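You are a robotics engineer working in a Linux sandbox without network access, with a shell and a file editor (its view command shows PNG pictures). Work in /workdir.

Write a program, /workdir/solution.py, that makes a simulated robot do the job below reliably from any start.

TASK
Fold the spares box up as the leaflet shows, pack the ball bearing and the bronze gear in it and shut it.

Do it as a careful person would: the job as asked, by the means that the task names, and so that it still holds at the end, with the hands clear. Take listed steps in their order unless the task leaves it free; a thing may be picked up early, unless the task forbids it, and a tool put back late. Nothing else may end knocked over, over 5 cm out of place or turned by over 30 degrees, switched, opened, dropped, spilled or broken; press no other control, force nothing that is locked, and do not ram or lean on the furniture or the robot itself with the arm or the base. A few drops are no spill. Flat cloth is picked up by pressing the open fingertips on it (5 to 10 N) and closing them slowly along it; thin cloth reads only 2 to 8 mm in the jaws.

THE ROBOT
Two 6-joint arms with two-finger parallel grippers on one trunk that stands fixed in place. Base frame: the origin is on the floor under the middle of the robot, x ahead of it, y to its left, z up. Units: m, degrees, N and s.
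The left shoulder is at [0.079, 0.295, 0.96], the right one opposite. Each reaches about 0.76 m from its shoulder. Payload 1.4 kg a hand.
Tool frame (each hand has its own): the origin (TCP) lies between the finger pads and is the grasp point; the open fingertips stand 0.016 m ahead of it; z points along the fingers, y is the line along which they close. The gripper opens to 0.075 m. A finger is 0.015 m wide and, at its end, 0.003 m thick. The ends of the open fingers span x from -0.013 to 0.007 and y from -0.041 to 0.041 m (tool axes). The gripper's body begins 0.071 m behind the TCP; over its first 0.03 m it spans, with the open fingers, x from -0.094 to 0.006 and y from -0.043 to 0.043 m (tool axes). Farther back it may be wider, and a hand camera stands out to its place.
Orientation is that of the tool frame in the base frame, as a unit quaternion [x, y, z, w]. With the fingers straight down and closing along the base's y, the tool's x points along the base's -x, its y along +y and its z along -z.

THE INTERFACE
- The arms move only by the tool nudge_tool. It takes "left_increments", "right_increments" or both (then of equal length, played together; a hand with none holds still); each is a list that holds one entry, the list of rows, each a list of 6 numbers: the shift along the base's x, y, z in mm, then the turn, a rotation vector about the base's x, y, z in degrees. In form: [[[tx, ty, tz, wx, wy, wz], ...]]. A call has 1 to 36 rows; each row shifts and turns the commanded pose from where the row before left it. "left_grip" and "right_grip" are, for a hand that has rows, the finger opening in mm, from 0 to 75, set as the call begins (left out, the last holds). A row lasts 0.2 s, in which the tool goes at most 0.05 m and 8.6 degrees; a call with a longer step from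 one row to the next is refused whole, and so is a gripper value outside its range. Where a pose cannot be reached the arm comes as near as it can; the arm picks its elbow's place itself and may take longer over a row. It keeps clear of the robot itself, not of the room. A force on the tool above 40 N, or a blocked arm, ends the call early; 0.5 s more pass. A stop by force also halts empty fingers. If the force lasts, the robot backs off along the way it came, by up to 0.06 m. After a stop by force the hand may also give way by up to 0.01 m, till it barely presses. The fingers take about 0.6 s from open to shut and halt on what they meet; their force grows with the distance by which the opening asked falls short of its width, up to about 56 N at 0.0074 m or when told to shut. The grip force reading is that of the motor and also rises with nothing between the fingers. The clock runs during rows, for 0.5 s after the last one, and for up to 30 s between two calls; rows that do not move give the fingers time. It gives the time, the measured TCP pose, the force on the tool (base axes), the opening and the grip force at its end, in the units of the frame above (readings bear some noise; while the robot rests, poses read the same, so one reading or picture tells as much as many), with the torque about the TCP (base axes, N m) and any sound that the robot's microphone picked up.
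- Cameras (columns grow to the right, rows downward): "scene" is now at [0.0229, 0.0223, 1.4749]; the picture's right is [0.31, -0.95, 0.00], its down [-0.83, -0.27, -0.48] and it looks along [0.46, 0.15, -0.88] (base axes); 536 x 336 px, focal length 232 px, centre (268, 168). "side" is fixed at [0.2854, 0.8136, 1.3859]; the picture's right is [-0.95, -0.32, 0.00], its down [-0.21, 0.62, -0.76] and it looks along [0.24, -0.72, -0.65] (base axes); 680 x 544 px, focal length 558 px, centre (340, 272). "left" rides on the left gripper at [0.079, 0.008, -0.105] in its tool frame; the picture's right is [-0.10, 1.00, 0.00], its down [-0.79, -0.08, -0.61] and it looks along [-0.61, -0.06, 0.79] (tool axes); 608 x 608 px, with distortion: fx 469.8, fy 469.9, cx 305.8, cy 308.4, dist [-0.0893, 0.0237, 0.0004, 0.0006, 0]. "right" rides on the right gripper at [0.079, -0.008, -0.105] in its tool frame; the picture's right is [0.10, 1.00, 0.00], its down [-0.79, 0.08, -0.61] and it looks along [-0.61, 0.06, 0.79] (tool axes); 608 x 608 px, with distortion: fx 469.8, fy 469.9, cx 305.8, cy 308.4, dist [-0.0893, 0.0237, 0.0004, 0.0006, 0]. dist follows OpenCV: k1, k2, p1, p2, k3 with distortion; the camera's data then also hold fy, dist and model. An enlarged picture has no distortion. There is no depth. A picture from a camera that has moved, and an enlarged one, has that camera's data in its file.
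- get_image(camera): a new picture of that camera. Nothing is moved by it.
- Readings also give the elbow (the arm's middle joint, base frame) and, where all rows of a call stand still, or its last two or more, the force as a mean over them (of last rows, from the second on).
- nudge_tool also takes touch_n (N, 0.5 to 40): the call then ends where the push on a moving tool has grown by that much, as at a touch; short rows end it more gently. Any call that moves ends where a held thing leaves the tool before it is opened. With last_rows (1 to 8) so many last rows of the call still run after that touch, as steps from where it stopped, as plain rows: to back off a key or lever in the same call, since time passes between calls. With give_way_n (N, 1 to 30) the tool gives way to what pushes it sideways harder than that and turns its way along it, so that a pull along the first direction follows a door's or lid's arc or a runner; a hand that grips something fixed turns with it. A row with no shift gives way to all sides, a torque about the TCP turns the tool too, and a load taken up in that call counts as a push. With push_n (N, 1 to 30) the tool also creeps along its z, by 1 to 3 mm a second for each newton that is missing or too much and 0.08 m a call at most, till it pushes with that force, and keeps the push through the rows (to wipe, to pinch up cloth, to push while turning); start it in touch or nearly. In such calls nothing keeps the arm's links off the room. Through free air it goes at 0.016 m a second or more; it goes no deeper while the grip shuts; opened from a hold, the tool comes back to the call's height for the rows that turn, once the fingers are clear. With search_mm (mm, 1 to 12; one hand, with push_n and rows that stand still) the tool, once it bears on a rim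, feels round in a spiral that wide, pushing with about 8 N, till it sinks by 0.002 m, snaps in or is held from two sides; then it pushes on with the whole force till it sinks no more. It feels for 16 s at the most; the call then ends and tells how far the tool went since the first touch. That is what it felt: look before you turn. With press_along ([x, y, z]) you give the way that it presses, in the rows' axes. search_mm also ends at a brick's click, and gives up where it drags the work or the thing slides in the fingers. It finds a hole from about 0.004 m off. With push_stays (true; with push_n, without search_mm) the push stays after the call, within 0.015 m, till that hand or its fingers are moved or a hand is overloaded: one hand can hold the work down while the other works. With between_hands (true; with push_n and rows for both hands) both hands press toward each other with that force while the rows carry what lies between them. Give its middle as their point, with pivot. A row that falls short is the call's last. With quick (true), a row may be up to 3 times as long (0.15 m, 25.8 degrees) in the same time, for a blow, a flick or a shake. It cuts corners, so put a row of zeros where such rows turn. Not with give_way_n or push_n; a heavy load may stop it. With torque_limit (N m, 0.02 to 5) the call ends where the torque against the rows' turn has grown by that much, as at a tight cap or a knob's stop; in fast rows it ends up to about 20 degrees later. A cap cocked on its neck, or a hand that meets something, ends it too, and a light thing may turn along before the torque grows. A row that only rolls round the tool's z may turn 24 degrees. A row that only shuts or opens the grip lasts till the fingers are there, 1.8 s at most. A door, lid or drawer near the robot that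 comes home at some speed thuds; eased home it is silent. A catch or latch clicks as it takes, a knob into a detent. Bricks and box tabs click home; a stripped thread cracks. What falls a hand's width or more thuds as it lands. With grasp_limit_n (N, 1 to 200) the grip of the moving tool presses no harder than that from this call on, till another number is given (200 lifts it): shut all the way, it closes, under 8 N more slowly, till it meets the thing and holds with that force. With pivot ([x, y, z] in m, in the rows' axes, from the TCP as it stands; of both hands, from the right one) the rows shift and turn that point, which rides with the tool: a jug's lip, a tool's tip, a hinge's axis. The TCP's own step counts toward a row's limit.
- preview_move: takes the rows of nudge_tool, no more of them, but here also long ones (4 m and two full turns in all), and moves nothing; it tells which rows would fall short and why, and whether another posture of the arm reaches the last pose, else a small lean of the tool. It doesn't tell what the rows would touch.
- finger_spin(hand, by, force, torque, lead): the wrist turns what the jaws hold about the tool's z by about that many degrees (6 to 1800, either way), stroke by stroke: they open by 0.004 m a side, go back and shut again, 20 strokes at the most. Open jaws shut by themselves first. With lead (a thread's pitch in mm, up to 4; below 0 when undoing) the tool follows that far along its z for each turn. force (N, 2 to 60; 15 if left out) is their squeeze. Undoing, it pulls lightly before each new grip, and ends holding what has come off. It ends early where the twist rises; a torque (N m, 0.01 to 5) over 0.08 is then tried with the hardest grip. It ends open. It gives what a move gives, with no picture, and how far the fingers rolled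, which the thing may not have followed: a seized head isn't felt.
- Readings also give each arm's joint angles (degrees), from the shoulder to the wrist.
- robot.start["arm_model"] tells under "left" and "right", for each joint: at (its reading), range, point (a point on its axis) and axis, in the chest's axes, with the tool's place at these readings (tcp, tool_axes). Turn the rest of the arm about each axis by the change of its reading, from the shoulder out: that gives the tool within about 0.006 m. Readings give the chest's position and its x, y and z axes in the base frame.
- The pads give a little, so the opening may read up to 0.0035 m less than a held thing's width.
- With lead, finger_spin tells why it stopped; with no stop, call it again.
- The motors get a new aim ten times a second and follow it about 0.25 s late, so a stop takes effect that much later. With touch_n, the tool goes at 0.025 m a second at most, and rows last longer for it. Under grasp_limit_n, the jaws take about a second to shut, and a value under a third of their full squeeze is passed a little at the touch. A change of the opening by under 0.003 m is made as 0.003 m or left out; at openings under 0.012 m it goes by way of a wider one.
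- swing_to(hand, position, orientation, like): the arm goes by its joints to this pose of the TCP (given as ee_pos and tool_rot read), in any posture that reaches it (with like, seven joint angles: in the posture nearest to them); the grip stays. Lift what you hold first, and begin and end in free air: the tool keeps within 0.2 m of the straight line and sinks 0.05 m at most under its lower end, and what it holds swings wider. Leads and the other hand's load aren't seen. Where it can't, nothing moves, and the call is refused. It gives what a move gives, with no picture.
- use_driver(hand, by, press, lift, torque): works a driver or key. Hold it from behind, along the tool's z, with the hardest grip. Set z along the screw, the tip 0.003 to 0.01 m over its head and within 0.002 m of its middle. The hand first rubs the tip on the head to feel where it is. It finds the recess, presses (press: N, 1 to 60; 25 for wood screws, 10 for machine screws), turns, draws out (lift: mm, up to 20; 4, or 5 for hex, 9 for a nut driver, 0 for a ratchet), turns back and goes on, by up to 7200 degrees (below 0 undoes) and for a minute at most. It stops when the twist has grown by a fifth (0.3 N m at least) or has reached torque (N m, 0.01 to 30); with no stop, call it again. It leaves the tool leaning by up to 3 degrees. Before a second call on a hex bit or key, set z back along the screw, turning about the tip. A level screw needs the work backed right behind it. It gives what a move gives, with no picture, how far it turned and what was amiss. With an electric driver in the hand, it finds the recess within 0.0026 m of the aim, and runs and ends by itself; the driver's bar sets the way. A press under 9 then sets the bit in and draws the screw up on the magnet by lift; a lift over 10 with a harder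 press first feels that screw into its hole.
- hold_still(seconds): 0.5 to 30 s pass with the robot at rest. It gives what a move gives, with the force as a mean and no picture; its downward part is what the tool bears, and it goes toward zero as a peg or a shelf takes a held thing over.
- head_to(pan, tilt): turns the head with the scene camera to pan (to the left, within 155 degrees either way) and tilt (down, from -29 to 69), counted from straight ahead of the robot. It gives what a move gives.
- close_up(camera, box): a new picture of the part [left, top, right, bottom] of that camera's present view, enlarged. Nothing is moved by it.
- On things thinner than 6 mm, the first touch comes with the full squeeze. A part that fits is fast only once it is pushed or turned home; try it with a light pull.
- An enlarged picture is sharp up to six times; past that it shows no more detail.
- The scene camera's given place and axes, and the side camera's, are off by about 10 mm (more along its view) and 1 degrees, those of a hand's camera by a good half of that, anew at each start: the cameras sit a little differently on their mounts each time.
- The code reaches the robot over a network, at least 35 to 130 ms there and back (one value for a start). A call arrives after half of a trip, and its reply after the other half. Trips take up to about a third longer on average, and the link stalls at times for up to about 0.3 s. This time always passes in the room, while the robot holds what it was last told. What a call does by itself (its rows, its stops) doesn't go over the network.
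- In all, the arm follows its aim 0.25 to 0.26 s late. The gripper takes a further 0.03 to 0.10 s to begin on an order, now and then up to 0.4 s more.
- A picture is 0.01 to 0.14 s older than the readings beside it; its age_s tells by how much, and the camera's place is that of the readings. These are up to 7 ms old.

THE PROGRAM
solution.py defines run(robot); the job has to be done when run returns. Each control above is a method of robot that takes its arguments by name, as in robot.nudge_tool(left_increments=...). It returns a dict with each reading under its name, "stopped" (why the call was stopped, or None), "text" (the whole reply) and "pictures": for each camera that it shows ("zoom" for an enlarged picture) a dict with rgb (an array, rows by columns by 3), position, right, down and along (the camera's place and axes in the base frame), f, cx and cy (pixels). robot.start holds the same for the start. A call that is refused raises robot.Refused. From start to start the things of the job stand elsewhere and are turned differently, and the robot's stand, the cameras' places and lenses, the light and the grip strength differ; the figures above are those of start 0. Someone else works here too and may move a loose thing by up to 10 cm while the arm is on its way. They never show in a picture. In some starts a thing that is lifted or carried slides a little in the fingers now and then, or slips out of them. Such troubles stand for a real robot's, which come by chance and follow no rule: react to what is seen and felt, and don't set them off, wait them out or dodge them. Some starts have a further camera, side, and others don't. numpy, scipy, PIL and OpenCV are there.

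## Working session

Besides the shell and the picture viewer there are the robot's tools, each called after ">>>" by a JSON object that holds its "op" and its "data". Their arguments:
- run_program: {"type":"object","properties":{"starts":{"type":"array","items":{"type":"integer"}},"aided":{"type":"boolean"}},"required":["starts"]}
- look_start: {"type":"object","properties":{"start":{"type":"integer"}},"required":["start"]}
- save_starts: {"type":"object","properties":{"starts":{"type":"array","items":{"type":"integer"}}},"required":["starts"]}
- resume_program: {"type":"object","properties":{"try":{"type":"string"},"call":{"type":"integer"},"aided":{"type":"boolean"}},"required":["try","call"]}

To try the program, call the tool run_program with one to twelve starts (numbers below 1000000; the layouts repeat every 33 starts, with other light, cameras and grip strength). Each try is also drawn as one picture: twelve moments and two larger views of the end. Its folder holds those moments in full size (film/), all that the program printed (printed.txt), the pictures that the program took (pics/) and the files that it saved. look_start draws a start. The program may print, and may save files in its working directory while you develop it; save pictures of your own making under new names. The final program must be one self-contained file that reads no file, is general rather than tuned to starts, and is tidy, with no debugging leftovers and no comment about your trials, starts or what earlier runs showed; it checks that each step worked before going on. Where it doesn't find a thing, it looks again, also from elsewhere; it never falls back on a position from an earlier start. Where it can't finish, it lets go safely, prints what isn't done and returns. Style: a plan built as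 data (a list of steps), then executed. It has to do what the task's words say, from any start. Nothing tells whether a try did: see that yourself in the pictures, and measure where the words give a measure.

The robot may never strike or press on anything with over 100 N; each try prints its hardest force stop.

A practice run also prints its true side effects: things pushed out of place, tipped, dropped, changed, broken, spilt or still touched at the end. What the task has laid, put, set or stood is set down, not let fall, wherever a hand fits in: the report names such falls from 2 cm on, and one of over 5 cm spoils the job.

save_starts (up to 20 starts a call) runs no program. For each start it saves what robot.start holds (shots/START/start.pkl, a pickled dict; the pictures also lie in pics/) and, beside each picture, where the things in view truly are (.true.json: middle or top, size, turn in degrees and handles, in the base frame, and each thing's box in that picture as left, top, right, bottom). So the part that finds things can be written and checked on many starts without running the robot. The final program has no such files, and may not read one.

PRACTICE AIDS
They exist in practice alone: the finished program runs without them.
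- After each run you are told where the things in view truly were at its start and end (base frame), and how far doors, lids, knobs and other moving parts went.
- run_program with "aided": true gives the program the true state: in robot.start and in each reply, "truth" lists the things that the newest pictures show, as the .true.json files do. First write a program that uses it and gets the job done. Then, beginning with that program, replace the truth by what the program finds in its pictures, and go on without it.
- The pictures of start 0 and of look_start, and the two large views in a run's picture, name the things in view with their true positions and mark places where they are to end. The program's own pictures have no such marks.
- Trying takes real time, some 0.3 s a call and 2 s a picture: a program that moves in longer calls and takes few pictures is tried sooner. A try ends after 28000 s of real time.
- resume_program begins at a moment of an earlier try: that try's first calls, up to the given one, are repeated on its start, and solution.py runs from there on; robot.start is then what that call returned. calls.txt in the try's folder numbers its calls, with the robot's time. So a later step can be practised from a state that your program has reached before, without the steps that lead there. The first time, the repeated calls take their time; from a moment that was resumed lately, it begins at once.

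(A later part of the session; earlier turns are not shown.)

```bash
cd /workdir; cat dev/g_ops.py
```

```text
# ---------------------------------------------------------------- paths on the card

SPRING = 0.54                          # share of its deepest fold that a crease keeps
MOMENT = 1.4                           # N mm that a crease resists with, per mm of its length
DRAG = 11                              # N with which the card is pressed to slide it
SLIDING = 56                           # angle between a panel and the hand's level from which its edge slides on the pad
# Stages of the front wall's roll: angles of the wall, its top and the inner wall; how far the finger reaches past the
# edge; the jaws' opening; the hand's outward lean; the force outward and upward.
ROLL = (((0, 0, 0), 0, 0, 15, (-7, 0)), ((4, 2, 2), 0, 0, 15, (-7, 0)), ((10, 8, 7), 0, 0, 15, (-6.3, -0.5)),
        ((18, 11, 10), 1, 0, 15, (-4.4, -0.8)), ((34, 12, 11), 6, 0, 15, (-2.6, 0)), ((54, 12, 11), 12, 0, 15, (-2, 0)),
        ((74, 12, 11), 15, 0, 15, (-1.8, 0)), ((91, 14, 11), 16, 0, 15, (-2.5, -1)), ((92, 30, 14), 16, 0, 15, (-3.5, -3)),
        ((92, 46, 14), 16, 12, 15, (-2.5, -4.5)), ((91, 62, 14), 16, 26, 15, (-1.5, -5.5)), ((90, 76, 14), 16, 38, 15, (0, -6)),
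        ((90, 86, 22), 16, 39, 15, (0, -6.5)), ((90, 90, 36), 13, 35, 12, (0, -6.5)), ((90, 90, 50), 7, 33, 8, (0, -5)),
        ((90, 90, 60), 1, 31, 4, (0, -3)))
FRONT_EARS = ["left front ear", "right front ear"]


def other(side):
    return HANDS[1 - HANDS.index(side)]


def leaning(R):
    return np.degrees(np.arccos(np.clip(-R[..., 2, 2], -1, 1)))


def grid(*ranges):
    return [a.ravel().astype(float) for a in np.meshgrid(*ranges)]


def stacked(ways):
    """Waypoints, each given for many paths, as arrays over the paths and their waypoints."""
    count = max(len(way[0]) for way in ways)
    return [np.stack([np.broadcast_to((*way, NO_LOAD)[k], (count, *shape)) for way in ways], 1)
            for k, shape in enumerate([(3,), (3, 3), (6,)])]


def backed(way, by=70, rise=1.0):
    """A waypoint in free air, back along the fingers and upward."""
    p, R = way[:2]
    return p + by * unit(rise * EZ - R[..., 2]), R


def crease_moment(name):
    _, low, high = extent(name)
    return MOMENT * (high - low)


def bending(name, rest, angle):
    """The moment that it takes to fold a crease from its angle of rest on to this one."""
    return crease_moment(name) * np.clip((angle - rest) / (rest / SPRING - rest + 8) - rest / 250, 0, 1)


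def carried(name):
    """A panel and all that hang on it."""
    return [name] + [panel for child in PANELS if PANELS[child][0] == name for panel in carried(child)]


def lowest_corner(R):
    """The lower corner of a fingertip, from its middle."""
    return R[..., 0] * np.where(R[..., 2, :1] > 0, FIN_EDGE[0], FIN_FRONT)


def spanning(box, name, s, level, angle, force=0, rise=0, shift=0):
    """Waypoints of jaws that span a panel from its crease to its edge, one finger on the card and one beside it,
    and turn with it."""
    origin, axes = box.crease(name)
    turn = rot(-angle * axes[:, 1])
    R = turn @ rot(np.degrees(2.7 / span(name)) * axes[:, 1]) @ level
    middle = vecs(span(name) / 2, s, 0.1) @ axes.T - lowest_corner(level)[..., 2:] * EZ
    p = origin + middle @ turn.T + rise * EZ + shift * axes[:, 0]
    if not angle:
        return p, R, push(-force * EZ, lowest_corner(R))
    bending = np.r_[0, 0, 0, -min(angle / 13, 1) * crease_moment(name) * axes[:, 1]]
    return p, R, push(-force * EZ - axes[:, 0], (vecs(0, s, 0) @ axes.T - middle @ turn.T + lowest_corner(R)) * [1, 1, 0] - (p * EZ)) + bending


def pinching(box, name, s, level, inset, roll, gap, force=0, rise=0):
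    """Waypoints of open jaws whose inner finger stands so far inside a crease, while the outer one is rolled up."""
    origin, axes = box.crease(name)
    R = rot(-roll * axes[:, 1]) @ level
    across = R[..., 1] * np.sign(R[..., 1] @ axes[:, 0])[..., None] * gap / 2
    corner = lowest_corner(R)
    p = origin + vecs(-inset, s, CARD / 2 + 2.5 * sind(roll) + rise) @ axes.T + across - corner[..., 2:] * EZ
    return p, R, push(-force * EZ, corner - across) + np.r_[0, 0, 0, -min(roll / 20, 1) * crease_moment(name) * axes[:, 1]] * (force > 0)


def span(name):
    return 42 if name == "inner wall" else extent(name)[0]


def stroke(length, start, most):
    """Stages (inset, roll, opening, the panel's angle) in which jaws draw a panel up from its angle of rest.

    While the panel meets the outer finger steeply its edge sticks, and the hand rolls with it; then the edge slides."""
    inset = 68 - length * cosd(start)
    stages = [(inset, 0, 68, start)]
    rolls = np.arange(0, most + 0.1, 0.5)
    while stages[-1][1] < most - 3 and stages[-1][3] - stages[-1][1] < SLIDING:
        inset, gap = stages[-1][0] - 0.8, stages[-1][2] - 3.05
        slants = np.degrees(np.arcsin(np.minimum(sind(start) + inset / length * sind(rolls), 0.99)))
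        k = np.abs(length * cosd(slants) + inset * cosd(rolls) - gap).argmin()
        stages.append((inset, rolls[k], gap, rolls[k] + slants[k]))
    while SLIDING - 4 < stages[-1][3] - stages[-1][1] < 74:
        inset, roll, gap, _ = stages[-1]
        roll, gap = min(roll + 6, most), gap - 5.5
        stages.append((inset, roll, gap, roll + np.degrees(np.arccos((gap - inset * cosd(roll)) / length))))
    return stages


def clamping(box, name, r, s, slant, flip):
    """Jaws round a panel, their tips r from its crease and s along it; slant turns the fingers in its plane."""
    origin, axes = box.panel(name)
    R = hand_axes(-vecs(cosd(slant), sind(slant), 0), vecs(-flip * sind(slant), flip * cosd(slant), 0))
    return origin + vecs(r, s, 0) @ axes.T, axes @ R


def pushing(box, name, about, overlap, s, R, moment=0, thrust=0, gap=0):
    """Waypoints at which the (inner) finger reaches so far past a panel's edge and pushes it from outside to fold the
    crease named by about, with a thrust toward that crease; and by what angle the finger overhangs the edge."""
    origin, axes = box.panel(name)
    hinge, ground = box.crease(about)
    edge = origin + vecs(span(name), s, -CARD / 2) @ axes.T
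    rise = np.degrees(np.arctan2(-axes[2, 0], -axes[2, 2])) + 180
    upright = axes @ rot(-max(90 - rise, 0) * EY if rise < 300 else (rise - 450) * EY)
    points = finger_points(0, 1)
    if gap:
        points[:, 1] = np.minimum(points[:, 1], 0) - gap / 2
    mirror = vecs(1, np.sign(R[..., 1] @ cross(axes[:, 1], EZ) + 1e-9), 1)
    points = points * mirror[:, None] @ inverse(R) @ upright
    tip = points[:, finger_points(0, 1)[:, 2] == 0, 0].min(1)

    def leads(overlap):
        return points[..., 2] - 3 * np.maximum(points[..., 0] - tip[:, None] - overlap, 0)

    lead = leads(overlap).max(1)
    weight = np.exp(leads(overlap) - lead[:, None])
    contact = (points * weight[..., None]).sum(1) / weight.sum(1)[:, None]
    p = edge - vecs(overlap + tip, contact[:, 1], lead) @ upright.T
    contact = contact @ upright.T
    lever = p + contact - hinge
    lever -= ground[:, 1] * (lever @ ground[:, 1])[:, None]
    force = moment * cross(lever, ground[:, 1]) / dot(lever, lever)[:, None] - thrust * unit(lever)
    return (p, R, push(force, contact)), np.degrees(np.arctan2(leads(overlap + 6).max(1) - leads(overlap - 3).max(1), 9))


class Hands:
    def __init__(self, rig, box):
        self.rig, self.box = rig, box
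        self.back_x = 680

    def room(self, points):
        x, z = points[..., 0], points[..., 2]
        body = np.hypot(np.maximum(x - 175, 0), np.maximum(z - 145, 0))
        return np.minimum(self.back_x + 0.4 * z - x, body)

    def ways(self, side, ways, gaps, boxes, touched, **options):
        return Ways(self.rig.arms[side], self.room, *stacked(ways), gaps, boxes, touched, **options)

    def park(self, *sides):
        self.rig.travel({side: self.rig.arms[side].solve(*PARKED[side]) for side in sides or HANDS})

    def enter(self, side, way, gap):
        self.rig.travel({side: self.rig.arms[side].solve(*way[:2])}, {side: gap})

    def alone(self, works):
        """The better hand for a job: rating, hand, path and the path's number."""
        choices = [(ways.score[0], ways.side, ways.path(0), ways.index[0]) for ways in map(works, HANDS) if len(ways.score)]
        return max(choices, key=lambda choice: choice[0], default=(-9, None, None, None))

    def pair(self, holds, works):
        """The same with the other hand holding; its path comes last."""
        choices = []
        for worker in map(works, HANDS):
            holder = holds(other(worker.side)) if len(worker.score) else None
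            if holder and len(holder.score):
                score, i, k = best_pair(holder, worker)
                choices.append((score, worker.side, worker.path(k), worker.index[k], holder.path(i)))
        return max(choices, key=lambda choice: choice[0], default=(-9, None, None, None, None))

    # ---- holding the card down

    def holds(self, side, spots, boxes, force=15):
        """Ways to press shut fingers on one of these spots of the base."""
        R = np.tile(HOLDS, (len(spots), 1, 1))
        corner = lowest(R)
        p = np.repeat([self.box.at("base", x, y, CARD) for x, y in spots], len(HOLDS), 0) - corner
        way = p, R, push(-force * EZ, corner)
        return self.ways(side, [backed(way)] + [way] * len(boxes) + [backed(way)], 0, boxes[:1] + boxes + boxes[-1:], (),
                         merit=1.2 - leaning(R) / 80)

    def press(self, side, path):
        p, R, load = path[1]
        self.enter(side, path[0], 0)
        self.rig.go(side, (p + 5 * EZ, R), within=2)
        self.rig.go(side, (p, R), (p, R, load), speed=14)

    def lift(self, side, path):
        p, R = self.rig.arms[side].pose()
        self.rig.go(side, (p, path[-1][1]), (p + 8 * EZ, path[-1][1]), path[-1])
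        self.park(side)

    def between(self, centre, yaw, count=4):
        """The box on its way to another place."""
        return [Box(self.box.centre[:2] + t * (centre - self.box.centre[:2]), self.box.yaw + t * wrap(yaw - self.box.yaw),
                    self.box.angles) for t in np.linspace(0, 1, count)]

    def drags(self, side, centre, yaw, spots):
        """Ways to press the open fingers on the card and slide it to another place."""
        spot, heading, lean = grid(range(len(spots)), np.arange(0, 360, 15), np.arange(-30, 31, 10))
        boxes = self.between(centre, yaw)
        level = rot_z(heading) @ rot(vecs(0, lean, 0)) @ down(0)
        places = np.c_[spots, [CARD] * len(spots)][spot.astype(int)] - lowest_corner(level)
        ways = [(box.centre + places @ rot_z(box.yaw).T, rot_z(box.yaw) @ level) for box in boxes]
        slide = 0.33 * (ways[-1][0] - ways[0][0]) / (norm(ways[-1][0] - ways[0][0]) + 15)[:, None]
        pressed = [(p, R, push(DRAG * (slide * (k > 0) - EZ), lowest_corner(R))) for k, (p, R) in enumerate(ways)]
        return self.ways(side, [backed(ways[0])] + pressed + [backed(ways[-1])], 75, boxes[:1] + boxes + boxes[-1:], (),
                         merit=1.25 - np.abs(lean) / 80 - spot / 20, keep=1)

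    def drag(self, centre, yaw, spots=((0, 0),)):
        score, side, path, _ = self.alone(lambda side: self.drags(side, vec(*centre), yaw, spots))
        log('drag', side, '%.2f' % score, desc(path))
        rig = self.rig
        self.enter(side, path[0], 75)
        rig.go(side, (path[1][0] + 5 * EZ, path[1][1]), within=2)
        rig.go(side, path[1][:2], path[1], speed=14)
        rig.go(side, *path[2:-1], speed=50)
        p, R = rig.arms[side].pose()
        rig.go(side, (p, R, push(-DRAG * EZ)), (p, R), (p + 8 * EZ, R), path[-1])
        self.park(side)

    # ---- picking a flat panel off the table

    @staticmethod
    def middle(name):
        return 13 * PANELS[name][2][0] * ("wing" in name)

    def pinch_holds(self, name):
        """Places along a crease, and level hands that close across it."""
        s, heading, lean = grid((0,) if name == "wall top" else (0, 22, -22), (90, -90), (-8, -4, 0, 4, 8))
        level = self.box.crease(name)[1] @ rot(vecs(lean, 0, 0)) @ rot_z(heading) @ down(0)
        return s + self.middle(name), level, 1.2 - np.abs(lean) / 25 - np.abs(s) / 200

    def pinches(self, side, name, top):
        s, level, merit = self.pinch_holds(name)
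        ways = [spanning(self.box, name, s, level, angle, force) for angle, force in ((0, 14), (top / 2, 10), (top, 5))]
        boxes = [self.box.folded({name: angle}) for angle in (0, 0, top / 2, top, top / 2)]
        return self.ways(side, [backed(ways[0])] + ways + [backed(ways[0], 80)], span(name) + vec(10, 0, 0, 0, 20), boxes,
                         carried(name) + FRONT_EARS * (name == "wall top"), merit=merit, keep=1)

    def tighten(self, side, least, steps):
        """Shut the jaws in their smallest steps till they squeeze."""
        arm = self.rig.arms[side]
        for _ in range(steps):
            if arm.squeeze < least:
                self.rig.grip(side, arm.opening - 3.05, rows=2)
        return arm.squeeze > 2

    def lift_edge(self, side, name, s, level, top):
        """Pinch a flat panel between a finger pressed on it and one at its edge, and turn it up. Tells if it held."""
        rig, arm, gap = self.rig, self.rig.arms[side], span(name)

        def at(angle, force=0, **more):
            return spanning(self.box, name, s, level, angle, force, **more)

        rig.go(side, at(0, rise=4, shift=-3), within=1.5, grip=gap + 18, grasp_limit_n=200)
        try:
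            rig.go(side, at(0, shift=-3), at(0, 9, shift=-3), speed=12)
            for opening in gap + vec(12.6, 7.3, 2):
                rig.go(side, at(0, 9, shift=-5), grip=opening)
            shift = (arm.pose()[0] - at(0)[0]) @ self.box.crease(name)[1][:, 0]
            rig.go(side, at(0, 20, shift=shift), speed=12); t = ['%.1f g%.1f S%.0f' % (shift, arm.gap, arm.squeeze)]
            held = self.tighten(side, 4, 3); t.append('g%.1f S%.0f' % (arm.gap, arm.squeeze))
            for angle, force, least in ((2, 20, 11), (13, 19, 7), (28, 17, 5), (top, 27 - top / 3, 0)):
                if held:
                    rig.go(side, at(angle, force, shift=shift), speed=30); t.append('%d: g%.1f S%.0f' % (angle, arm.gap, arm.squeeze))
                    held = self.tighten(side, least, 1); t[-1] += '>%.0f' % arm.squeeze
            log('   edge', ' | '.join(t))
        except Failed as e:
            held = False; log('   edge', e)
        p, R = arm.pose()
        rig.go(side, (p + 3 * EZ, R), rest=1, grip=gap + 6)
        rig.go(side, (p + 14 * EZ, R), at(0, rise=32), grip=gap + 10)
        return held

    def draw_up(self, side, name, s, level, most):
        """Press one finger inside the crease of a panel that stands off the table, and draw it up with the other."""
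        rig, arm = self.rig, self.rig.arms[side]
        stages = stroke(span(name), self.box.angles[name], most)

        def at(inset, roll, gap, force=0, rise=0):
            return pinching(self.box, name, s, level, inset, roll, gap, force, rise)

        inset, _, gap, start = stages[0]
< truncated lines 294-302 >
...pening - gap, 0) if start < 40 else 0; t = ['%.0f: want %.1f g%.1f S%.0f' % (start, gap, arm.gap, arm.squeeze)]
            for inset, roll, gap, angle in stages[1:]:
                rig.go(side, at(inset + more, roll, gap + more, min(18, 27 - roll / 3)), grip=gap + more if arm.squeeze < 9 else None, speed=50)
                if DEBUG: rig.robot.get_image(camera=side); b = truth_box(rig.robot, self.box); p, R = arm.pose(); o, ax = b.crease(name); t.append('r%d th%d/%d a%d/%d S%.0f' % (roll, angle, b.angles[name], inset, (o - p + R[:, 1] * np.sign(R[:, 1] @ ax[:, 0]) * arm.gap / 2) @ ax[:, 0], arm.squeeze))
            self.spy('drawn', side)
            for _, _, gap, _ in stages[-2:0:-2]:
                if gap < inset + span(name) * cosd(SPRING * angle):
                    rig.go(side, at(inset + more, roll, gap + more, 14), grip=gap + more)
        except Failed as e:
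            t.append(str(e))
        log('   draw', ' | '.join(t))
        gap = min(inset + span(name) * cosd(SPRING * angle) + 9, 75)
        rig.go(side, at(inset, roll / 2, gap, 8), grip=gap)
        rig.go(side, at(inset, 0, gap), at(inset, 0, gap, rise=span(name) + 8))

    def pinch(self, name, enough):
        for roll in (52, 44, 38, 33, 28, 24):
            score, side, path, i = self.alone(lambda side: self.pinches(side, name, roll))
            if score > 0.5:
                break
        log('pinch', name, side, roll, '%.2f' % score, desc(path[1:2]))
        s, level = [part[i] for part in self.pinch_holds(name)[:2]]
        self.enter(side, path[0], span(name) + 18)
        for _ in range(8):
            if self.box.angles[name] < 20:
                self.lift_edge(side, name, s, level, roll)
            else:
                self.draw_up(side, name, s, level, roll)
            self.see('stroke')
            if enough():
                break
        self.rig.go(side, path[-1])
        self.park(side)

    # ---- folding a panel over

    def folds(self, side, name, top):
        """Ways to push a panel whose edge is off the table over to this angle, and to let it come back."""
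        R, s, start = HOLDS, self.middle(name), self.box.angles[name]
        bite = min(span(name) * sind(start) - 1, 16)
        angles = [start, *np.linspace(start + 16, top, 2 + int((top - start) / 22)), 0.75 * top, SPRING * top - 15]
        boxes = [self.box.folded({name: angle}) for angle in angles]
        first, overhang = pushing(boxes[0], name, name, bite, s, R)
        ways = [(first[0] + 6 * self.box.crease(name)[1][:, 0], R)]
        for box, angle in zip(boxes[1:], angles[1:]):
            moment = 0.85 * bending(name, start, angle)
            thrust = moment / span(name) / np.tan(np.radians(np.clip(angle + 12 - overhang, 20, 90)))
            ways.append(pushing(box, name, name, np.interp(angle, (55, 95), (bite, 13)), s, R, moment, thrust[:, None])[0])
        ways = [backed(ways[0])] + ways[:-2] + [way[:2] for way in ways[-2:]] + [backed(ways[-1], 60, 3)]
        return self.ways(side, ways, 0, boxes[:1] + boxes + [self.box.folded({name: SPRING * top})], carried(name),
                         merit=np.minimum(np.minimum(start + 8 - overhang, 3 * (bite - 3)) / 12, 1.3 - leaning(R) / 80))

    def plan_fold(self, name, top):
        parent, crease, out, _ = PANELS[name]
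        depth = 130 if "side" in name else 122
        along = vec(-out[1], out[0])
        spots = [crease + (self.middle(name) + s) * along - far * vec(*out) for s in (0, 25, -25) for far in (depth, depth - 14)]
        boxes = [self.box, self.box.folded({name: 90})]
        return self.pair(lambda side: self.holds(side, spots, boxes, 17), lambda side: self.folds(side, name, top))

    def fold(self, name, top, dwell=25):
        if self.plan_fold(name, top)[0] < 0.6:
            self.pinch(name, lambda: self.plan_fold(name, top)[0] > 0.6 or self.box.angles[name] > 50)
        score, side, path, _, hold = self.plan_fold(name, top)
        log('fold', name, side, '%.2f' % score, desc(path[1:2]), desc(hold))
        rig = self.rig
        self.press(other(side), hold)
        self.enter(side, path[0], 0)
        rig.go(side, path[1], within=1.5)
        self.spy('before', side, cam=side)
        for way in path[2:-3]:
            rig.follow(side, [way], speed=30, most=4)
            self.spy('push', side, cam=side)
        p, R, load = path[-4]
        origin, axes = self.box.crease(name)
        inward, force = self.box.folded({name: top}).panel(name)[1][:, 2], load
        for _ in range(5 * (dwell > 1)):
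            behind = (p - rig.arms[side].pose()[0]) @ inward
            if behind > 1:
                force = force + push(min(0.3 * behind, 2) * inward)
                rig.follow(side, [(p, R, force)], most=5)
                self.spy('more %.1f %.1f' % (behind, norm(force[:3])), side, cam=side)
        rig.go(side, (p, R, 0.6 * force))
        rig.note(rig.robot.hold_still(seconds=dwell))
        self.spy('dwelt', side, cam=side)
        rig.arms[side].trim = np.zeros(6)
        rig.go(side, *path[-3:])
        self.park(side)
        self.lift(other(side), hold)

    def carries(self, side, name, centre, yaw):
        """Ways to grip a standing wall and slide the box by it to another place."""
        r, s, flip, slant = grid((extent(name)[0] * 0.45,), (0, 25, -25), (1, -1), np.arange(-32, 33, 8))
        boxes = self.between(centre, yaw)
        ways = [clamping(box, name, r, s, slant, flip) for box in boxes]
        ways = [backed(ways[0]), ways[0]] + [(*way, push(-2 * EZ)) for way in ways[1:]] + [backed(ways[-1])]
        return self.ways(side, ways, [40] + [3] * len(boxes) + [30], boxes[:1] + boxes + boxes[-1:], carried(name),
                         merit=1.25 - np.abs(s) / 200 - np.abs(slant) / 120, keep=1)

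    def carry(self, names, centre, yaw):
        score, side, path, _ = max((self.alone(lambda side: self.carries(side, name, vec(*centre), yaw)) for name in names),
                                   key=lambda choice: choice[0])
        log('carry', side, '%.2f' % score)
        self.enter(side, path[0], 40)
        self.rig.go(side, path[1], within=1.5)
        self.rig.grip(side, 0, grasp_limit_n=200)
        self.rig.go(side, *path[2:-1], speed=70)
        self.rig.grip(side, 30)
        self.rig.go(side, path[-1])
        self.park(side)

    # ---- pushing panels over

    def ear_sweeps(self, side, name, top):
        """Ways to push an ear round with the shut fingers, so low down at first that its wall stays as it is."""
        wall, start = PANELS[name][0], self.box.angles[name]
        angles = [start - 14, *np.linspace(start + 16, top, 6), 0.8 * top, SPRING * top - 14]
        boxes = [self.box.folded({name: angle, wall: self.box.angles[wall] + 14 * min(cosd(angle), 0)}) for angle in angles]
        ways, merit, length = [], [1.3 - leaning(HOLDS) / 100], extent(name)[0]
        for box, angle in zip(boxes, angles):
            origin, axes = box.panel(name)
            up = np.sign(axes[2, 1])
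            r, h, n = np.moveaxis(FINGER_SKIN @ (inverse(HOLDS) @ axes).astype(np.float32), -1, 0)
            r, h = r + length - 11, h * up + 10
            lead = n - 2 * np.max([r - length, h - 43, 0.9 * (h - 33) + 0.45 * (r - length), 0 * r], 0)
            weight = np.exp(lead - lead.max(1, keepdims=True))
            r, h = [(part * weight).sum(1) / weight.sum(1) for part in (r, h)]
            p = origin + vecs(length - 11, -13 * up, -CARD / 2 - lead.max(1)) @ axes.T
            ways.append((p, HOLDS, push(85 / r[:, None] * axes[:, 2] * (0 < len(ways) < 7))))
            merit += [(r - 22) / 10, (0.85 - h / r * cosd(max(angle, 0))) / 0.3]
        return self.ways(side, [backed(ways[0], 60, 3)] + ways + [backed(ways[-1], 60, 3)], 0,
                         [self.box] * 2 + boxes[1:] + [self.box.folded({name: SPRING * top})], [name], merit=np.min(merit, 0))

    def fold_ear(self, name, top):
        y = np.sign(PANELS[name][1][1])
        spots = [(x, -y * far) for x in (0, 40, -40) for far in (40, 100)]
        score, side, path, _, hold = self.pair(lambda side: self.holds(side, spots, [self.box]), lambda side: self.ear_sweeps(side, name, top))
        log('ear', name, side, '%.2f' % score, desc(path[1:2]), desc(hold))
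        rig = self.rig
        self.press(other(side), hold)
        self.enter(side, path[0], 0)
        rig.go(side, path[1], within=2)
        for way in path[2:-3]:
            rig.follow(side, [way], most=3)
            self.spy('push', side, cam=side)
        rig.note(rig.robot.hold_still(seconds=15))
        rig.arms[side].trim = np.zeros(6)
        rig.go(side, *path[-3:])
        self.park(side)
        self.lift(other(side), hold)

    def front_hands(self):
        """Places along the front crease, and hands that close across it, by how far they lean outward."""
        s, heading, slant = grid((0, 10, -10), (90, -90), np.arange(-12, 13, 6))
        axes = self.box.crease("front wall")[1]
        return (s, lambda lean: axes @ rot(vecs(0, lean, 0)) @ rot(vecs(slant, 0, 0)) @ rot_z(heading) @ down(0),
                1.25 - np.abs(slant) / 40 - np.abs(s) / 100)

    def front_box(self, wall, top, inner):
        return self.box.folded({"front wall": wall, "wall top": top, "inner wall": inner})

    def roll_stages(self):
        """The stages of ROLL that are still ahead."""
        wall, top = self.box.angles["front wall"], self.box.angles["wall top"]
        return [(angles[0], max(angles[1], top + 8 * (wall > 8)), angles[2], *rest) for angles, *rest in ROLL
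                if wall < 8 or angles[0] > wall + 10 and (angles[0] < 90 or angles[1] > top + 10)]

    def front_rolls(self, side):
        """Ways to scoop the front wall up, turn the inner wall over the ears and shut the jaws on both."""
        s, hand, merit = self.front_hands()
        origin, axes = self.box.crease("front wall")
        stages = self.roll_stages()
        boxes = [self.box]
        overlap = min(14, self.box.angles["front wall"] / 2)
        ways = [(pushing(self.box, "inner wall", "front wall", overlap, s, hand(15))[0][0] + 8 * axes[:, 0], hand(15))]
        for *angles, overlap, gap, lean, force in stages:
            boxes.append(self.front_box(*angles))
            way = pushing(boxes[-1], "inner wall", "front wall", overlap, s, hand(lean), gap=gap)[0]
            ways.append((*way[:2], push(force[0] * axes[:, 0] + force[1] * EZ)))
        boxes.append(self.front_box(90, 90, 90))
        ways.append((origin + vecs(-3.3, s, 10) @ axes.T, hand(0)))
        gaps = [0, 0] + [stage[4] for stage in stages] + [10, 34]
        return self.ways(side, [backed(ways[0])] + ways + [backed(ways[-1])], gaps, boxes[:1] + boxes + boxes[-1:],
                         carried("front wall") + FRONT_EARS, merit=merit)

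    def roll_front(self):
        spots = [(x, y) for x in (0, 30, -30) for y in (30, 50)]
        score, side, path, _, hold = self.pair(lambda side: self.holds(side, spots, [self.box]), self.front_rolls)
        log('roll', side, '%.2f' % score, desc(path[1:2]), desc(hold))
        rig, arm, (p, R, _) = self.rig, self.rig.arms[side], path[1]
        self.press(other(side), hold)
        self.enter(side, path[0], 0)
        rig.go(side, (p + 5 * EZ, R), within=2)
        if self.box.angles["front wall"] < 8:
            rig.go(side, (p, R), (p, R, push(-4 * EZ)), speed=14)
            rig.go(side, (*path[2][:2], push(-3 * EZ)), (*path[2][:2], path[2][2] + push(-3 * EZ)), speed=14)
        else:
            rig.go(side, path[1])
        for way, gap in zip(path[2:-1], [stage[4] for stage in self.roll_stages()] + [20]):
            rig.follow(side, [way], grip=gap, most=5 if way[0][2] > 50 or gap else 0.01, speed=40)
            self.spy('g%d' % gap, side, cam=side)
        rig.grip(side, 0, grasp_limit_n=200)
        self.spy('shut', side, cam=side)
        arm.trim = np.zeros(6)
        rig.grip(side, 34)
        rig.go(side, path[-1])
        self.park(side)
        self.lift(other(side), hold)

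    def lid_lifts(self, side):
        """Ways to raise the lid off the table by its upright flap."""
        r, s, flip, slant = grid((17,), (0, 22, -22), (1, -1), np.arange(-32, 33, 8))
        flap = self.box.angles["lid flap"]
        boxes = [self.box.folded({"back wall": wall, "lid flap": flap - bend}) for wall, bend in ((0, 0), (16, 6), (32, 12), (48, 18), (24, 0))]
        ways = [clamping(box, "lid flap", r, s, slant, flip) for box in boxes]
        return self.ways(side, [backed(ways[0])] + ways + [backed(ways[-1])], [40] + [3] * len(boxes) + [30], boxes[:1] + boxes + boxes[-1:],
                         ["lid flap"], merit=1.25 - np.abs(s) / 200 - np.abs(slant) / 120)

    def lift_lid(self):
        spots = [(x, y) for x in (0, 30, -30) for y in (-10, -30)]
        score, side, path, _, hold = self.pair(lambda side: self.holds(side, spots, [self.box]), self.lid_lifts)
        log('lift lid', side, '%.2f' % score, desc(path[1:2]), desc(hold))
        rig = self.rig
        self.press(other(side), hold)
        self.enter(side, path[0], 40)
        rig.go(side, path[1], within=1.5)
        rig.grip(side, 0, grasp_limit_n=200)
        rig.go(side, *path[2:-2], speed=70)
        self.spy('top')
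        rig.go(side, path[-2], speed=90)
        rig.grip(side, 30)
        rig.go(side, path[-1])
        self.park(side)
        self.lift(other(side), hold)

    def lid_sweeps(self, side, stages, slack):
        """Ways to push the lid through these angles of the back wall and the lid, and to leave it at the slack ones."""
        R, s = np.tile(HOLDS, (3, 1, 1)), np.repeat([0, 35, -35], len(HOLDS))
        boxes = [self.box.folded({"back wall": wall, "lid": lid}) for wall, lid in stages + slack]
        pushes = [pushing(box, "lid", 18, s, R, 0, "lid" if box.angles["lid"] > 12 else "back wall") for box in boxes]
        ways = [way for way, _ in pushes]
        before, after = [(ways[k][0] - 14 * boxes[k].panel("lid")[1][:, 2] * [1, 1, k == -1 and slack[-1][1] > 45], R) for k in (0, -1)]
        merit = np.min([(pushes[0][1] - 36) / 10, 1.25 - np.abs(s) / 150], 0)
        return self.ways(side, [backed(before), before] + ways + [after, backed(after)], 0, boxes[:1] * 2 + boxes + boxes[-1:] * 2,
                         ["lid", "lid flap"], merit=merit)

    def sweep_lid(self, stages, slack):
        spots = [(x, y) for x in (0, 30, -30) for y in (-25, -45)]
        score, side, path, _, hold = self.pair(lambda side: self.holds(side, spots, [self.box]), lambda side: self.lid_sweeps(side, stages, slack))
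        log('sweep lid', side, '%.2f' % score, desc(path[1:2]), desc(hold))
        rig = self.rig
        self.press(other(side), hold)
        self.enter(side, path[0], 0)
        rig.go(side, path[1], within=1.5)
        rig.go(side, *path[2:2 + len(stages)], speed=70)
        self.spy('top')
        rig.go(side, *path[2 + len(stages):], speed=90)
        self.park(side)
        self.lift(other(side), hold)
```

```bash
cd /workdir; cat dev/a_head.py dev/b_arm.py dev/d_rig.py
```

```text
import numpy as np
import cv2
from scipy.optimize import least_squares
from scipy.spatial.transform import Rotation

# Lengths are in mm and angles in degrees. The world frame is the base frame with z = 0 on the table.
TABLE = 740.0
EX, EY, EZ = np.eye(3)
HANDS = ("left", "right")


class Failed(Exception):
    """A step could not be done."""


def vec(*v):
    return np.array(v, float)


def vecs(*parts):
    """Vectors from their parts, which may be arrays."""
    return np.stack(np.broadcast_arrays(*parts), -1).astype(float)


def norm(v):
    return np.sqrt(dot(v, v))


def unit(v):
    return v / norm(v)[..., None]


def dot(a, b):
    return (a * b).sum(-1)


def turned(R, v):
    return (R @ v[..., None])[..., 0]


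def inverse(R):
    return np.swapaxes(R, -1, -2)


def rot(v):
    """Rotation matrices of rotation vectors."""
    v = np.radians(v)
    return Rotation.from_rotvec(v.reshape(-1, 3)).as_matrix().reshape(*v.shape, 3)


def rotvec(R):
    return np.degrees(Rotation.from_matrix(R.reshape(-1, 3, 3)).as_rotvec()).reshape(R.shape[:-1])


def rot_z(a):
    return rot(vecs(0, 0, a))


def sind(a):
    return np.sin(np.radians(a))


def cosd(a):
    return np.cos(np.radians(a))


def wrap(a):
    return (a + 180) % 360 - 180


def to_world(p):
    return np.asarray(p, float) * 1000 - TABLE * EZ


def cross(a, b):
    return a[..., [1, 2, 0]] * b[..., [2, 0, 1]] - a[..., [2, 0, 1]] * b[..., [1, 2, 0]]


# ---------------------------------------------------------------- arms

JOINTS = [0, 1, 3, 4, 5, 6]
TIP = vec(0, 0, 16)                    # middle of the fingertips, in the tool frame
WRIST = vec(-44, 0, -182.3)            # where the last two joints' axes meet, from the fingertips
WRIST_LINK = 74.0
MOST_LAG = 95                          # a command much farther from the tool counts as a blocked arm
SENSE = {"left": vec(-1, 1, 1, 1, 1, -1), "right": vec(1, 1, 1, 1, -1, 1)}
MASSES = vec(0, 1.3, 1.0, 0.45, 0.4, 0.7)
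# Balls (x, y, z, radius) that stand for the hand's body and camera in the tool's axes, and for the wrist in its own.
BODY_BALLS = np.array([(x, way * y, z, r) for way in (-1, 1) for x, y, z, r in
                       ((-95, 24, -83, 10), (0, 26, -78, 8), (-74, 40, -106, 8), (-20, 40, -106, 8))]
                      + [(-20, 0, -50, 12), (-44, 0, -105, 36), (-44, 0, -160, 28), (87, 0, -137, 14), (44, 0, -132, 9)], float)
WRIST_BALLS = np.array([(-8, 0, -8, 30), (25, 0, 0, 29), (73, 0, 3, 31), (68, 0, -23, 32), (4, 0, -65, 49)], float)
FOREARM_BALLS = np.array([(55, 26), (148, 27), (225, 45)], float)
RADII = np.r_[BODY_BALLS[:, 3], WRIST_BALLS[:, 3], FOREARM_BALLS[:, 1]]
STIFFNESS = vec(80, 80, 80, 10, 10, 10) * np.pi / 180 * 1000     # N mm per degree
SAG = vec(0, -0.15, -0.2, -0.05, -0.05, -0.08)                    # middle of the band in which friction holds a joint
FRICTION = vec(0.58, 0.48, 0.45, 0.8, 0.93, 0.8)                  # half its width, which grows with the joint's load
FRICTION_PER_LOAD = vec(0, 0.115, 0.1, 0, 0, 0)
LINK_FLEX = 0.1                                                   # share of a joint's yielding that its link adds
PLAY = vec(0.16, 0.04, 0, 0.05, 0.1, 0.12)                        # how far a link trails its motor
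# Error model: joint offsets, joint flex under weight, shift and tilt of the shoulder, shift and tilt of the camera.
ERROR_MEAN = np.r_[[0] * 6, 0, 0, 0.1, 0.6, 1.0, 0.5, 0, 0, 0, 0, -1.2, 0, [0] * 6]
ERROR_SIGMA = np.r_[1, 1, 1, 1.5, 2, 2, 0.01, 0.1, 0.2, 0.4, 0.4, 0.5, 12, 12, 6, 0.4, 0.4, 1.5, 5, 5, 5, 0.7, 0.7, 0.7]


class Arm:
    """Kinematics of one arm, the errors of its readings, and the state of its command."""

    def __init__(self, start, side):
        model = start["arm_model"][side]
        chest = to_world(start["chest position"])
        self.side = side
        self.q0 = np.array(model["at"])[JOINTS]
        self.limits = np.array(model["range"])[JOINTS]
        self.points = np.array(model["point"])[JOINTS] * 1000 + chest
        self.axes = unit(np.array(model["axis"])[JOINTS])
        self.R0 = Rotation.from_matrix(np.array(model["tool_axes"]).T).as_matrix()
        self.tip0 = np.array(model["tcp"]) * 1000 + chest + self.R0 @ TIP
        view = View(start["pictures"][side])
        self.camera = self.R0.T @ (view.p - to_world(start[side + "_ee_pos"])) - TIP, self.R0.T @ view.R
        self.error = ERROR_MEAN.copy()
        self.sightings = []
        self.tips_seen = None
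        self.sag = SAG.copy()
        self.slack = np.zeros(6)
        self.q = self.q0.copy()
        self.read(start)
        self.command = self.q.copy()
        self.wanted = self.q.copy()
        self.offset = np.zeros(6)
        self.trim = np.zeros(6)
        self.give = np.zeros(6)
        self.goal = None
        self.opening = self.gap

    def read(self, reply):
        R = Rotation.from_quat(reply[self.side + "_tool_rot"]).as_matrix()
        self.q = self.invert(self.chain, to_world(reply[self.side + "_ee_pos"]) + R @ TIP, R)[0] - PLAY * self.slack
        self.gap = reply[self.side + "_finger_gap"] * 1000
        self.squeeze = reply[self.side + "_grip_force"]
        self.force = np.array(reply[self.side + "_wrist_force"])

    def chain(self, q):
        """Fingertip place, tool axes, joint axes and joint places for the joint angles q."""
        turns = rot(self.axes * (q - self.q0)[..., None])
        R, t = np.eye(3), np.zeros(3)
        axes, points = np.empty((2, *q.shape, 3))
        for i in range(6):
            axes[..., i, :], points[..., i, :] = R @ self.axes[i], R @ self.points[i] + t
            R = R @ turns[..., i, :, :]
            t = points[..., i, :] - R @ self.points[i]
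        return R @ self.tip0 + t, R @ self.R0, axes, points

    def weight_torque(self, q):
        p, R, axes, points = self.chain(q)
        centres = (points + np.roll(points, -1, -2)) / 2
        centres[..., 4, :], centres[..., 5, :] = points[..., 5, :], p + R @ [-35, 0, -100]
        beyond = np.triu(np.ones((6, 6))) * MASSES
        return dot(cross(beyond @ centres - beyond.sum(1)[:, None] * points, -0.00981 * EZ), axes)

    def true_chain(self, q, error=None, torque=None):
        """As chain, but where the arm truly is when it reads q."""
        e = self.error if error is None else error
        torque = self.weight_torque(q) if torque is None else torque
        p, R, axes, points = self.chain(q + e[:6] + e[6:12] * torque)
        tilt, foot = rot(e[15:18]), self.points[0]
        return ((p - foot) @ tilt.T + foot + e[12:15], tilt @ R, axes @ tilt.T,
                (points - foot) @ tilt.T + foot + e[12:15])

    def pose(self):
        return self.true_chain(self.q)[:2]

    def plane_angles(self, p, R):
        """Joint angles in closed form, but for their zeros. Places in the arm's plane are complex: up + i out."""
        shoulder = self.points[1] - self.points[0]
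        upper, fore = norm(np.diff(self.points[1:4], axis=0))
        wrist, fingers = p + R @ WRIST - self.points[0], R[..., 2]
        out = unit(wrist * [1, 1, 0])
        across = cross(EZ, out)
        pitch = np.arctan2(-dot(fingers, out), -fingers[..., 2]) + np.pi
        span = (wrist[..., 2] - shoulder[2] + 1j * (dot(wrist, out) - norm(shoulder[:2]))
                - WRIST_LINK * np.exp(1j * pitch))
        bend = np.arccos(np.clip((abs(span) ** 2 - upper ** 2 - fore ** 2) / (2 * upper * fore), -1, 1))
        lift = np.angle(span) - np.angle(upper + fore * np.exp(1j * bend))
        pin = cross(across, fingers)
        return np.degrees(vecs(np.arctan2(out[..., 1], out[..., 0]), lift, bend, pitch - lift - bend,
                               np.arcsin(dot(fingers, across)), np.arctan2(-dot(pin, R[..., 1]), dot(pin, R[..., 0]))))

    def invert(self, chain, p, R, rounds=4):
        zeros = self.q0 - SENSE[self.side] * self.plane_angles(self.tip0, self.R0)
        aim_p, aim_R = p, R
        for _ in range(rounds):
            q = zeros + SENSE[self.side] * self.plane_angles(aim_p, aim_R)
            pq, Rq = chain(q)[:2]
            aim_p, aim_R = aim_p + p - pq, R @ inverse(Rq) @ aim_R
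        return q, norm(p - pq)

    def margin(self, q):
        """How far a posture is from the joints' limits and from the stretched arm."""
        return np.minimum(np.minimum(q - self.limits[:, 0], self.limits[:, 1] - q).min(-1), q[..., 2] - 22)

    def solve(self, p, R, rounds=4):
        """Joint readings at which the hand truly has this pose."""
        return self.invert(self.true_chain, p, R, rounds)[0]

    def yielding(self, q, load):
        """How far the joints give way under a load (force, torque)."""
        p, _, axes, points = self.chain(q)
        return (dot(cross(axes, p[..., None, :] - points), load[..., None, :3])
                + dot(axes, load[..., None, 3:])) / STIFFNESS

    def lag(self, q, ahead):
        """How far from the tool's centre a command lies that is so far ahead of the joints."""
        (p0, R0), (p1, R1) = self.chain(q)[:2], self.chain(q + ahead)[:2]
        return norm(p1 - p0 - (R1 - R0) @ TIP)

    def balls(self, q):
        """Centres of the balls that stand for the hand's body, its camera, the wrist and the forearm."""
        p, R, _, points = self.chain(q)
        wrist, bend, elbow = p + R @ WRIST, points[..., 3, :], points[..., 2, :]
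        across, link = unit(cross(EZ, wrist - self.points[0])), unit(wrist - bend)
        return np.concatenate([p[..., None, :] + BODY_BALLS[:, :3] @ inverse(R),
                               wrist[..., None, :] + WRIST_BALLS[:, :3] @ np.stack([cross(link, across), across, link], -2),
                               bend[..., None, :] + FOREARM_BALLS[:, :1] * unit(elbow - bend)[..., None, :]], -2)

    def mount(self, error=None):
        e = self.error if error is None else error
        return self.camera[0] + e[18:21], rot(e[21:24]) @ self.camera[1]

    def camera_pose(self, q, error=None, torque=None):
        p, R = self.true_chain(q, error, torque)[:2]
        offset, turn = self.mount(error)
        return p + R @ offset, R @ turn

    def joints_of(self, view):
        """The joint readings that belong to a picture of this arm's camera."""
        R = view.R @ self.camera[1].T
        return self.invert(self.chain, view.p - R @ self.camera[0], R)[0] - PLAY * self.slack

    def calibrate(self):
        """Fit the error model to the camera poses and fingertips seen so far."""
        torques = [self.weight_torque(q) for q, *_ in self.sightings]
        lever = self.camera[1].T @ -self.camera[0]

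        def misses(e):
            out = [(e - ERROR_MEAN) / ERROR_SIGMA]
            for (q, p, R, weight), torque in zip(self.sightings, torques):
                pc, Rc = self.camera_pose(q, e, torque)
                out.append(weight @ np.r_[R.T @ (pc + Rc @ lever - p) - lever, rotvec(R.T @ Rc)])
            if self.tips_seen is not None:
                view, corners, pixels = self.tips_seen
                offset, turn = self.mount(e)
                out.append((view.pixels((corners - offset) @ turn) - pixels).ravel() / 0.6)
            return np.concatenate(out)

        self.error = least_squares(misses, self.error, x_scale=ERROR_SIGMA, loss="soft_l1", f_scale=2.5, max_nfev=8).x

    def friction(self, q):
        return FRICTION + FRICTION_PER_LOAD * np.abs(self.weight_torque(q))

    def aim(self, q, load):
        """The command that brings the joints on to q through their friction and exerts a load (force, torque)."""
        give = self.yielding(q, load)
        step = q - self.wanted + LINK_FLEX * (give - self.give)
        share = 1 - np.exp(-np.abs(step) / (0.08 if load[2] > -8 else 0.3))
        self.offset += (self.sag + np.sign(step) * self.friction(q) - self.offset) * share
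        self.slack += (np.sign(step) - self.slack) * share
        self.wanted, self.give = q, give
        ahead = self.offset + self.trim + give
        return q + ahead * min(1, MOST_LAG / (self.lag(q, ahead) + 1))

    def learn_sag(self):
        """After a free move: learn from how far the moving joints stayed behind their command."""
        self.offset = self.command - self.q
        surprise = self.offset - self.sag - np.sign(self.slack) * self.friction(self.q)
        self.sag += 0.12 * np.clip(surprise, -0.5, 0.5) * (np.abs(self.slack) > 0.95)
        self.wanted = self.q.copy()

    def correct(self, q):
        """The command that takes up the last small way to q."""
        p, _, axes, points = self.chain(q)
        step = q - self.q
        way = np.sign(step) * (np.linalg.norm(cross(axes, p - points), axis=1) * np.radians(np.abs(step)) > 0.35)
        edge = self.sag + way * (self.friction(q) - 0.08)
        self.offset = self.command - self.q
        self.offset = np.where((edge - self.offset) * way > 0, edge, self.offset)
        self.slack = np.where(way != 0, way, self.slack)
        self.wanted = q
        return self.q + step * np.abs(way) + self.offset

    def row_to(self, command):
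        (p0, R0), (p1, R1) = self.chain(self.command)[:2], self.chain(command)[:2]
        self.command = command
        return np.r_[p1 - R1 @ TIP - p0 + R0 @ TIP, rotvec(R1 @ R0.T)]


# ---------------------------------------------------------------- motion

NO_LOAD = np.zeros(6)
EASE = vec(0.35, 0.1, 0.02, 0)         # what is left of a move's last step after each of its closing rows


def push(force, offset=np.zeros(3)):
    """The load of a force that acts at this offset from the middle of the fingertips."""
    force, offset = np.broadcast_arrays(force, offset)
    return np.concatenate([force, cross(offset, force)], -1)


def hand_axes(fingers, x):
    """Tool axes with the fingers along one direction and the camera's side toward another."""
    z = unit(fingers)
    x = unit(x - z * dot(z, x)[..., None])
    return np.stack(np.broadcast_arrays(x, cross(z, x), z), -1)


def down(heading, lean=(0, 0, 0)):
    """Fingers down, their broad back toward this heading; lean is the angle and way by which the wrist leans over."""
    return rot(np.cross(EZ, lean)) @ rot_z(heading) @ np.diag([-1.0, 1, -1])


class Rig:
    """Moves the hands along true poses, and takes pictures."""

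    def __init__(self, robot):
        self.robot = robot
        self.arms = {side: Arm(robot.start, side) for side in HANDS}
        self.scene = View(robot.start["pictures"]["scene"])
        self.heard = []

    def send(self, commands, grips=None, **options):
        """Play joint commands, given for each hand as lists of equal length."""
        for side, gap in (grips or {}).items():
            self.arms[side].opening = gap
        rows = {side: [] for side in commands}
        for step in zip(*commands.values()):
            starts = [self.arms[side].command for side in commands]
            whole = np.array([self.arms[side].row_to(q) for side, q in zip(commands, step)])
            parts = int(max(np.linalg.norm(whole[:, :3], axis=1).max() / 45, np.linalg.norm(whole[:, 3:], axis=1).max() / 8)) + 1
            for side, q0, q1 in zip(commands, starts, step):
                self.arms[side].command = q0
                rows[side] += [self.arms[side].row_to(q0 + (q1 - q0) * (i + 1) / parts).tolist() for i in range(parts)]
        for first in range(0, len(rows[side]), 36):
            call = {side + "_increments": [part[first:first + 36]] for side, part in rows.items()}
            call.update({side + "_grip": float(gap) for side, gap in (grips or {}).items()})
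            reply = self.robot.nudge_tool(**call, **options)
            self.note(reply)
            for side in commands:
                arm = self.arms[side]; (pc, Rc), (pm, Rm) = arm.chain(arm.command)[:2], arm.chain(arm.q)[:2]
                if DEBUG > 1 and norm(pc - pm) > 40: log('      lag', self.robot.n, side, pc - Rc @ TIP - pm + Rm @ TIP, '%.0f mm %.1f deg' % (norm(pc - Rc @ TIP - pm + Rm @ TIP), norm(rotvec(Rc @ Rm.T))), arm.command - arm.q, arm.force, len(rows[side]))
            short = [line for line in reply["text"].split("\n") if "out of reach" in line]
            if reply["stopped"] or short:
                for side in commands:
                    arm = self.arms[side]
                    arm.command, arm.wanted, arm.offset, arm.goal = arm.q.copy(), arm.q.copy(), np.zeros(6), None
                raise Failed("a move was stopped: " + str(reply["stopped"] or short[0]))

    def note(self, reply):
        for arm in self.arms.values():
            arm.read(reply)
        self.reply = reply

    def move(self, paths, speed=150, grips=None, rest=0, **options):
        """Lead hands through waypoints (place, axes[, force]) together, at this speed in mm/s."""
        commands = {side: [] for side in paths}
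        now = {side: self.arms[side].goal or (*self.arms[side].pose(), NO_LOAD) for side in paths}
        steps = {side: [] for side in paths}
        legs = list(zip(*paths.values()))
        for ways in legs:
            last = ways is legs[-1]
            ways = {side: (*way, NO_LOAD)[:3] for side, way in zip(paths, ways)}
            turns = {side: rotvec(ways[side][1] @ now[side][1].T) for side in paths}
            count = 1 + int(max(max(np.linalg.norm(ways[side][0] - now[side][0]) / (0.2 * speed),
                                    np.linalg.norm(turns[side]) / 7,
                                    np.linalg.norm((ways[side][2] - now[side][2])[:3]) / 4) for side in paths))
            for side in paths:
                (p0, R0, f0), (p1, _, f1) = now[side], ways[side]
                for t in np.r_[np.arange(1, count), count - (EASE if last else EASE[-1:])] / count:
                    q = self.arms[side].solve(p0 + t * (p1 - p0), rot(t * turns[side]) @ R0)
                    if self.arms[side].margin(q) < 1.5:
                        raise Failed(f"the {side} hand cannot reach {np.round(p1)} {np.round(q)}")
                    steps[side].append((q, f0 + t * (f1 - f0)))
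            now = ways
        for side in paths:
            arm = self.arms[side]
            commands[side] = [arm.aim(q, force) for q, force in steps[side]]
            commands[side] += commands[side][-1:] * rest
            arm.goal = now[side]
        self.send(commands, grips, **options)

    def settle(self, *sides, within=1.2):
        """Correct hands that are in free air till they read at their goals."""
        for side in sides:
            self.arms[side].learn_sag()
        for _ in range(6):
            commands = {}
            for side in sides:
                arm = self.arms[side]
                if np.linalg.norm(arm.pose()[0] - arm.goal[0]) > within:
                    q0, q1 = arm.command, arm.correct(arm.solve(*arm.goal[:2]))
                    commands[side] = [q0 + (q1 - q0) * t for t in (0.75, 0.93, 1)]
            if not commands:
                break
            self.send(commands)
        for side in sides:
            arm = self.arms[side]
            arm.wanted, arm.offset = arm.q.copy(), arm.command - arm.q

    def go(self, side, *ways, speed=150, grip=None, within=None, rest=0, **options):
        self.move({side: list(ways)}, speed, None if grip is None else {side: grip}, rest, **options)
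        if within:
            self.settle(side, within=within)

    def follow(self, side, ways, speed=60, most=8, **options):
        """Lead a hand against a resistance, pushing harder where it stays behind, by up to about this many newtons."""
        arm = self.arms[side]
        for way in ways:
            self.go(side, way, speed=speed, **options)
            arm.trim = arm.trim + 0.65 * (arm.wanted - arm.q)
            arm.trim *= min(1, 5 * most / norm(arm.chain(arm.q + arm.trim)[0] - arm.chain(arm.q)[0]))

    def travel(self, goals, grips=None):
        """Take hands through free air to these postures, all joints turning evenly."""
        starts = {side: self.arms[side].wanted for side in goals}
        count = 3 + int(max(np.abs(goals[side] - starts[side]).max() for side in goals) / 6)
        commands = {}
        for side, q in goals.items():
            arm = self.arms[side]
            arm.trim, arm.goal = np.zeros(6), (*arm.true_chain(q)[:2], NO_LOAD)
            commands[side] = [arm.aim(starts[side] + t * (q - starts[side]), NO_LOAD)
                              for t in np.r_[np.arange(1, count), count - EASE] / count]
        self.send(commands, grips)

    def grip(self, side, gap, rows=3, **options):
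        self.send({side: [self.arms[side].command] * rows}, {side: gap}, **options)

    def hand_view(self, side):
        """A picture of a hand's camera, placed where the camera truly is."""
        arm = self.arms[side]
        view = View(self.robot.get_image(camera=side)["pictures"][side])
        view.q = arm.joints_of(view)
        view.p, view.R = arm.camera_pose(view.q)
        return view

    def sight(self, side, view, points, ways):
        """Learn the arm's errors from a picture of a known outline."""
        arm = self.arms[side]
        spread = locate_camera(view, points, ways, arm.camera[1].T @ -arm.camera[0])
        if spread is None:
            return False
        spread = 4 * spread + np.diag([0.7 ** 2] * 3 + [0.2 ** 2] * 3)
        arm.sightings.append((view.q, view.p, view.R, np.linalg.cholesky(np.linalg.inv(spread)).T))
        return True

    def sight_fingertips(self, side, views):
        arm = self.arms[side]
        corners = np.array([[6, way * (arm.gap / 2 + 1.4), 0] for way in (-1, 1)])
        offset, turn = arm.mount()
        pixels = find_fingertips(views, views[0].pixels((corners - offset) @ turn))
        if pixels is not None:
            arm.tips_seen = views[0], corners, pixels
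        return pixels is not None
```

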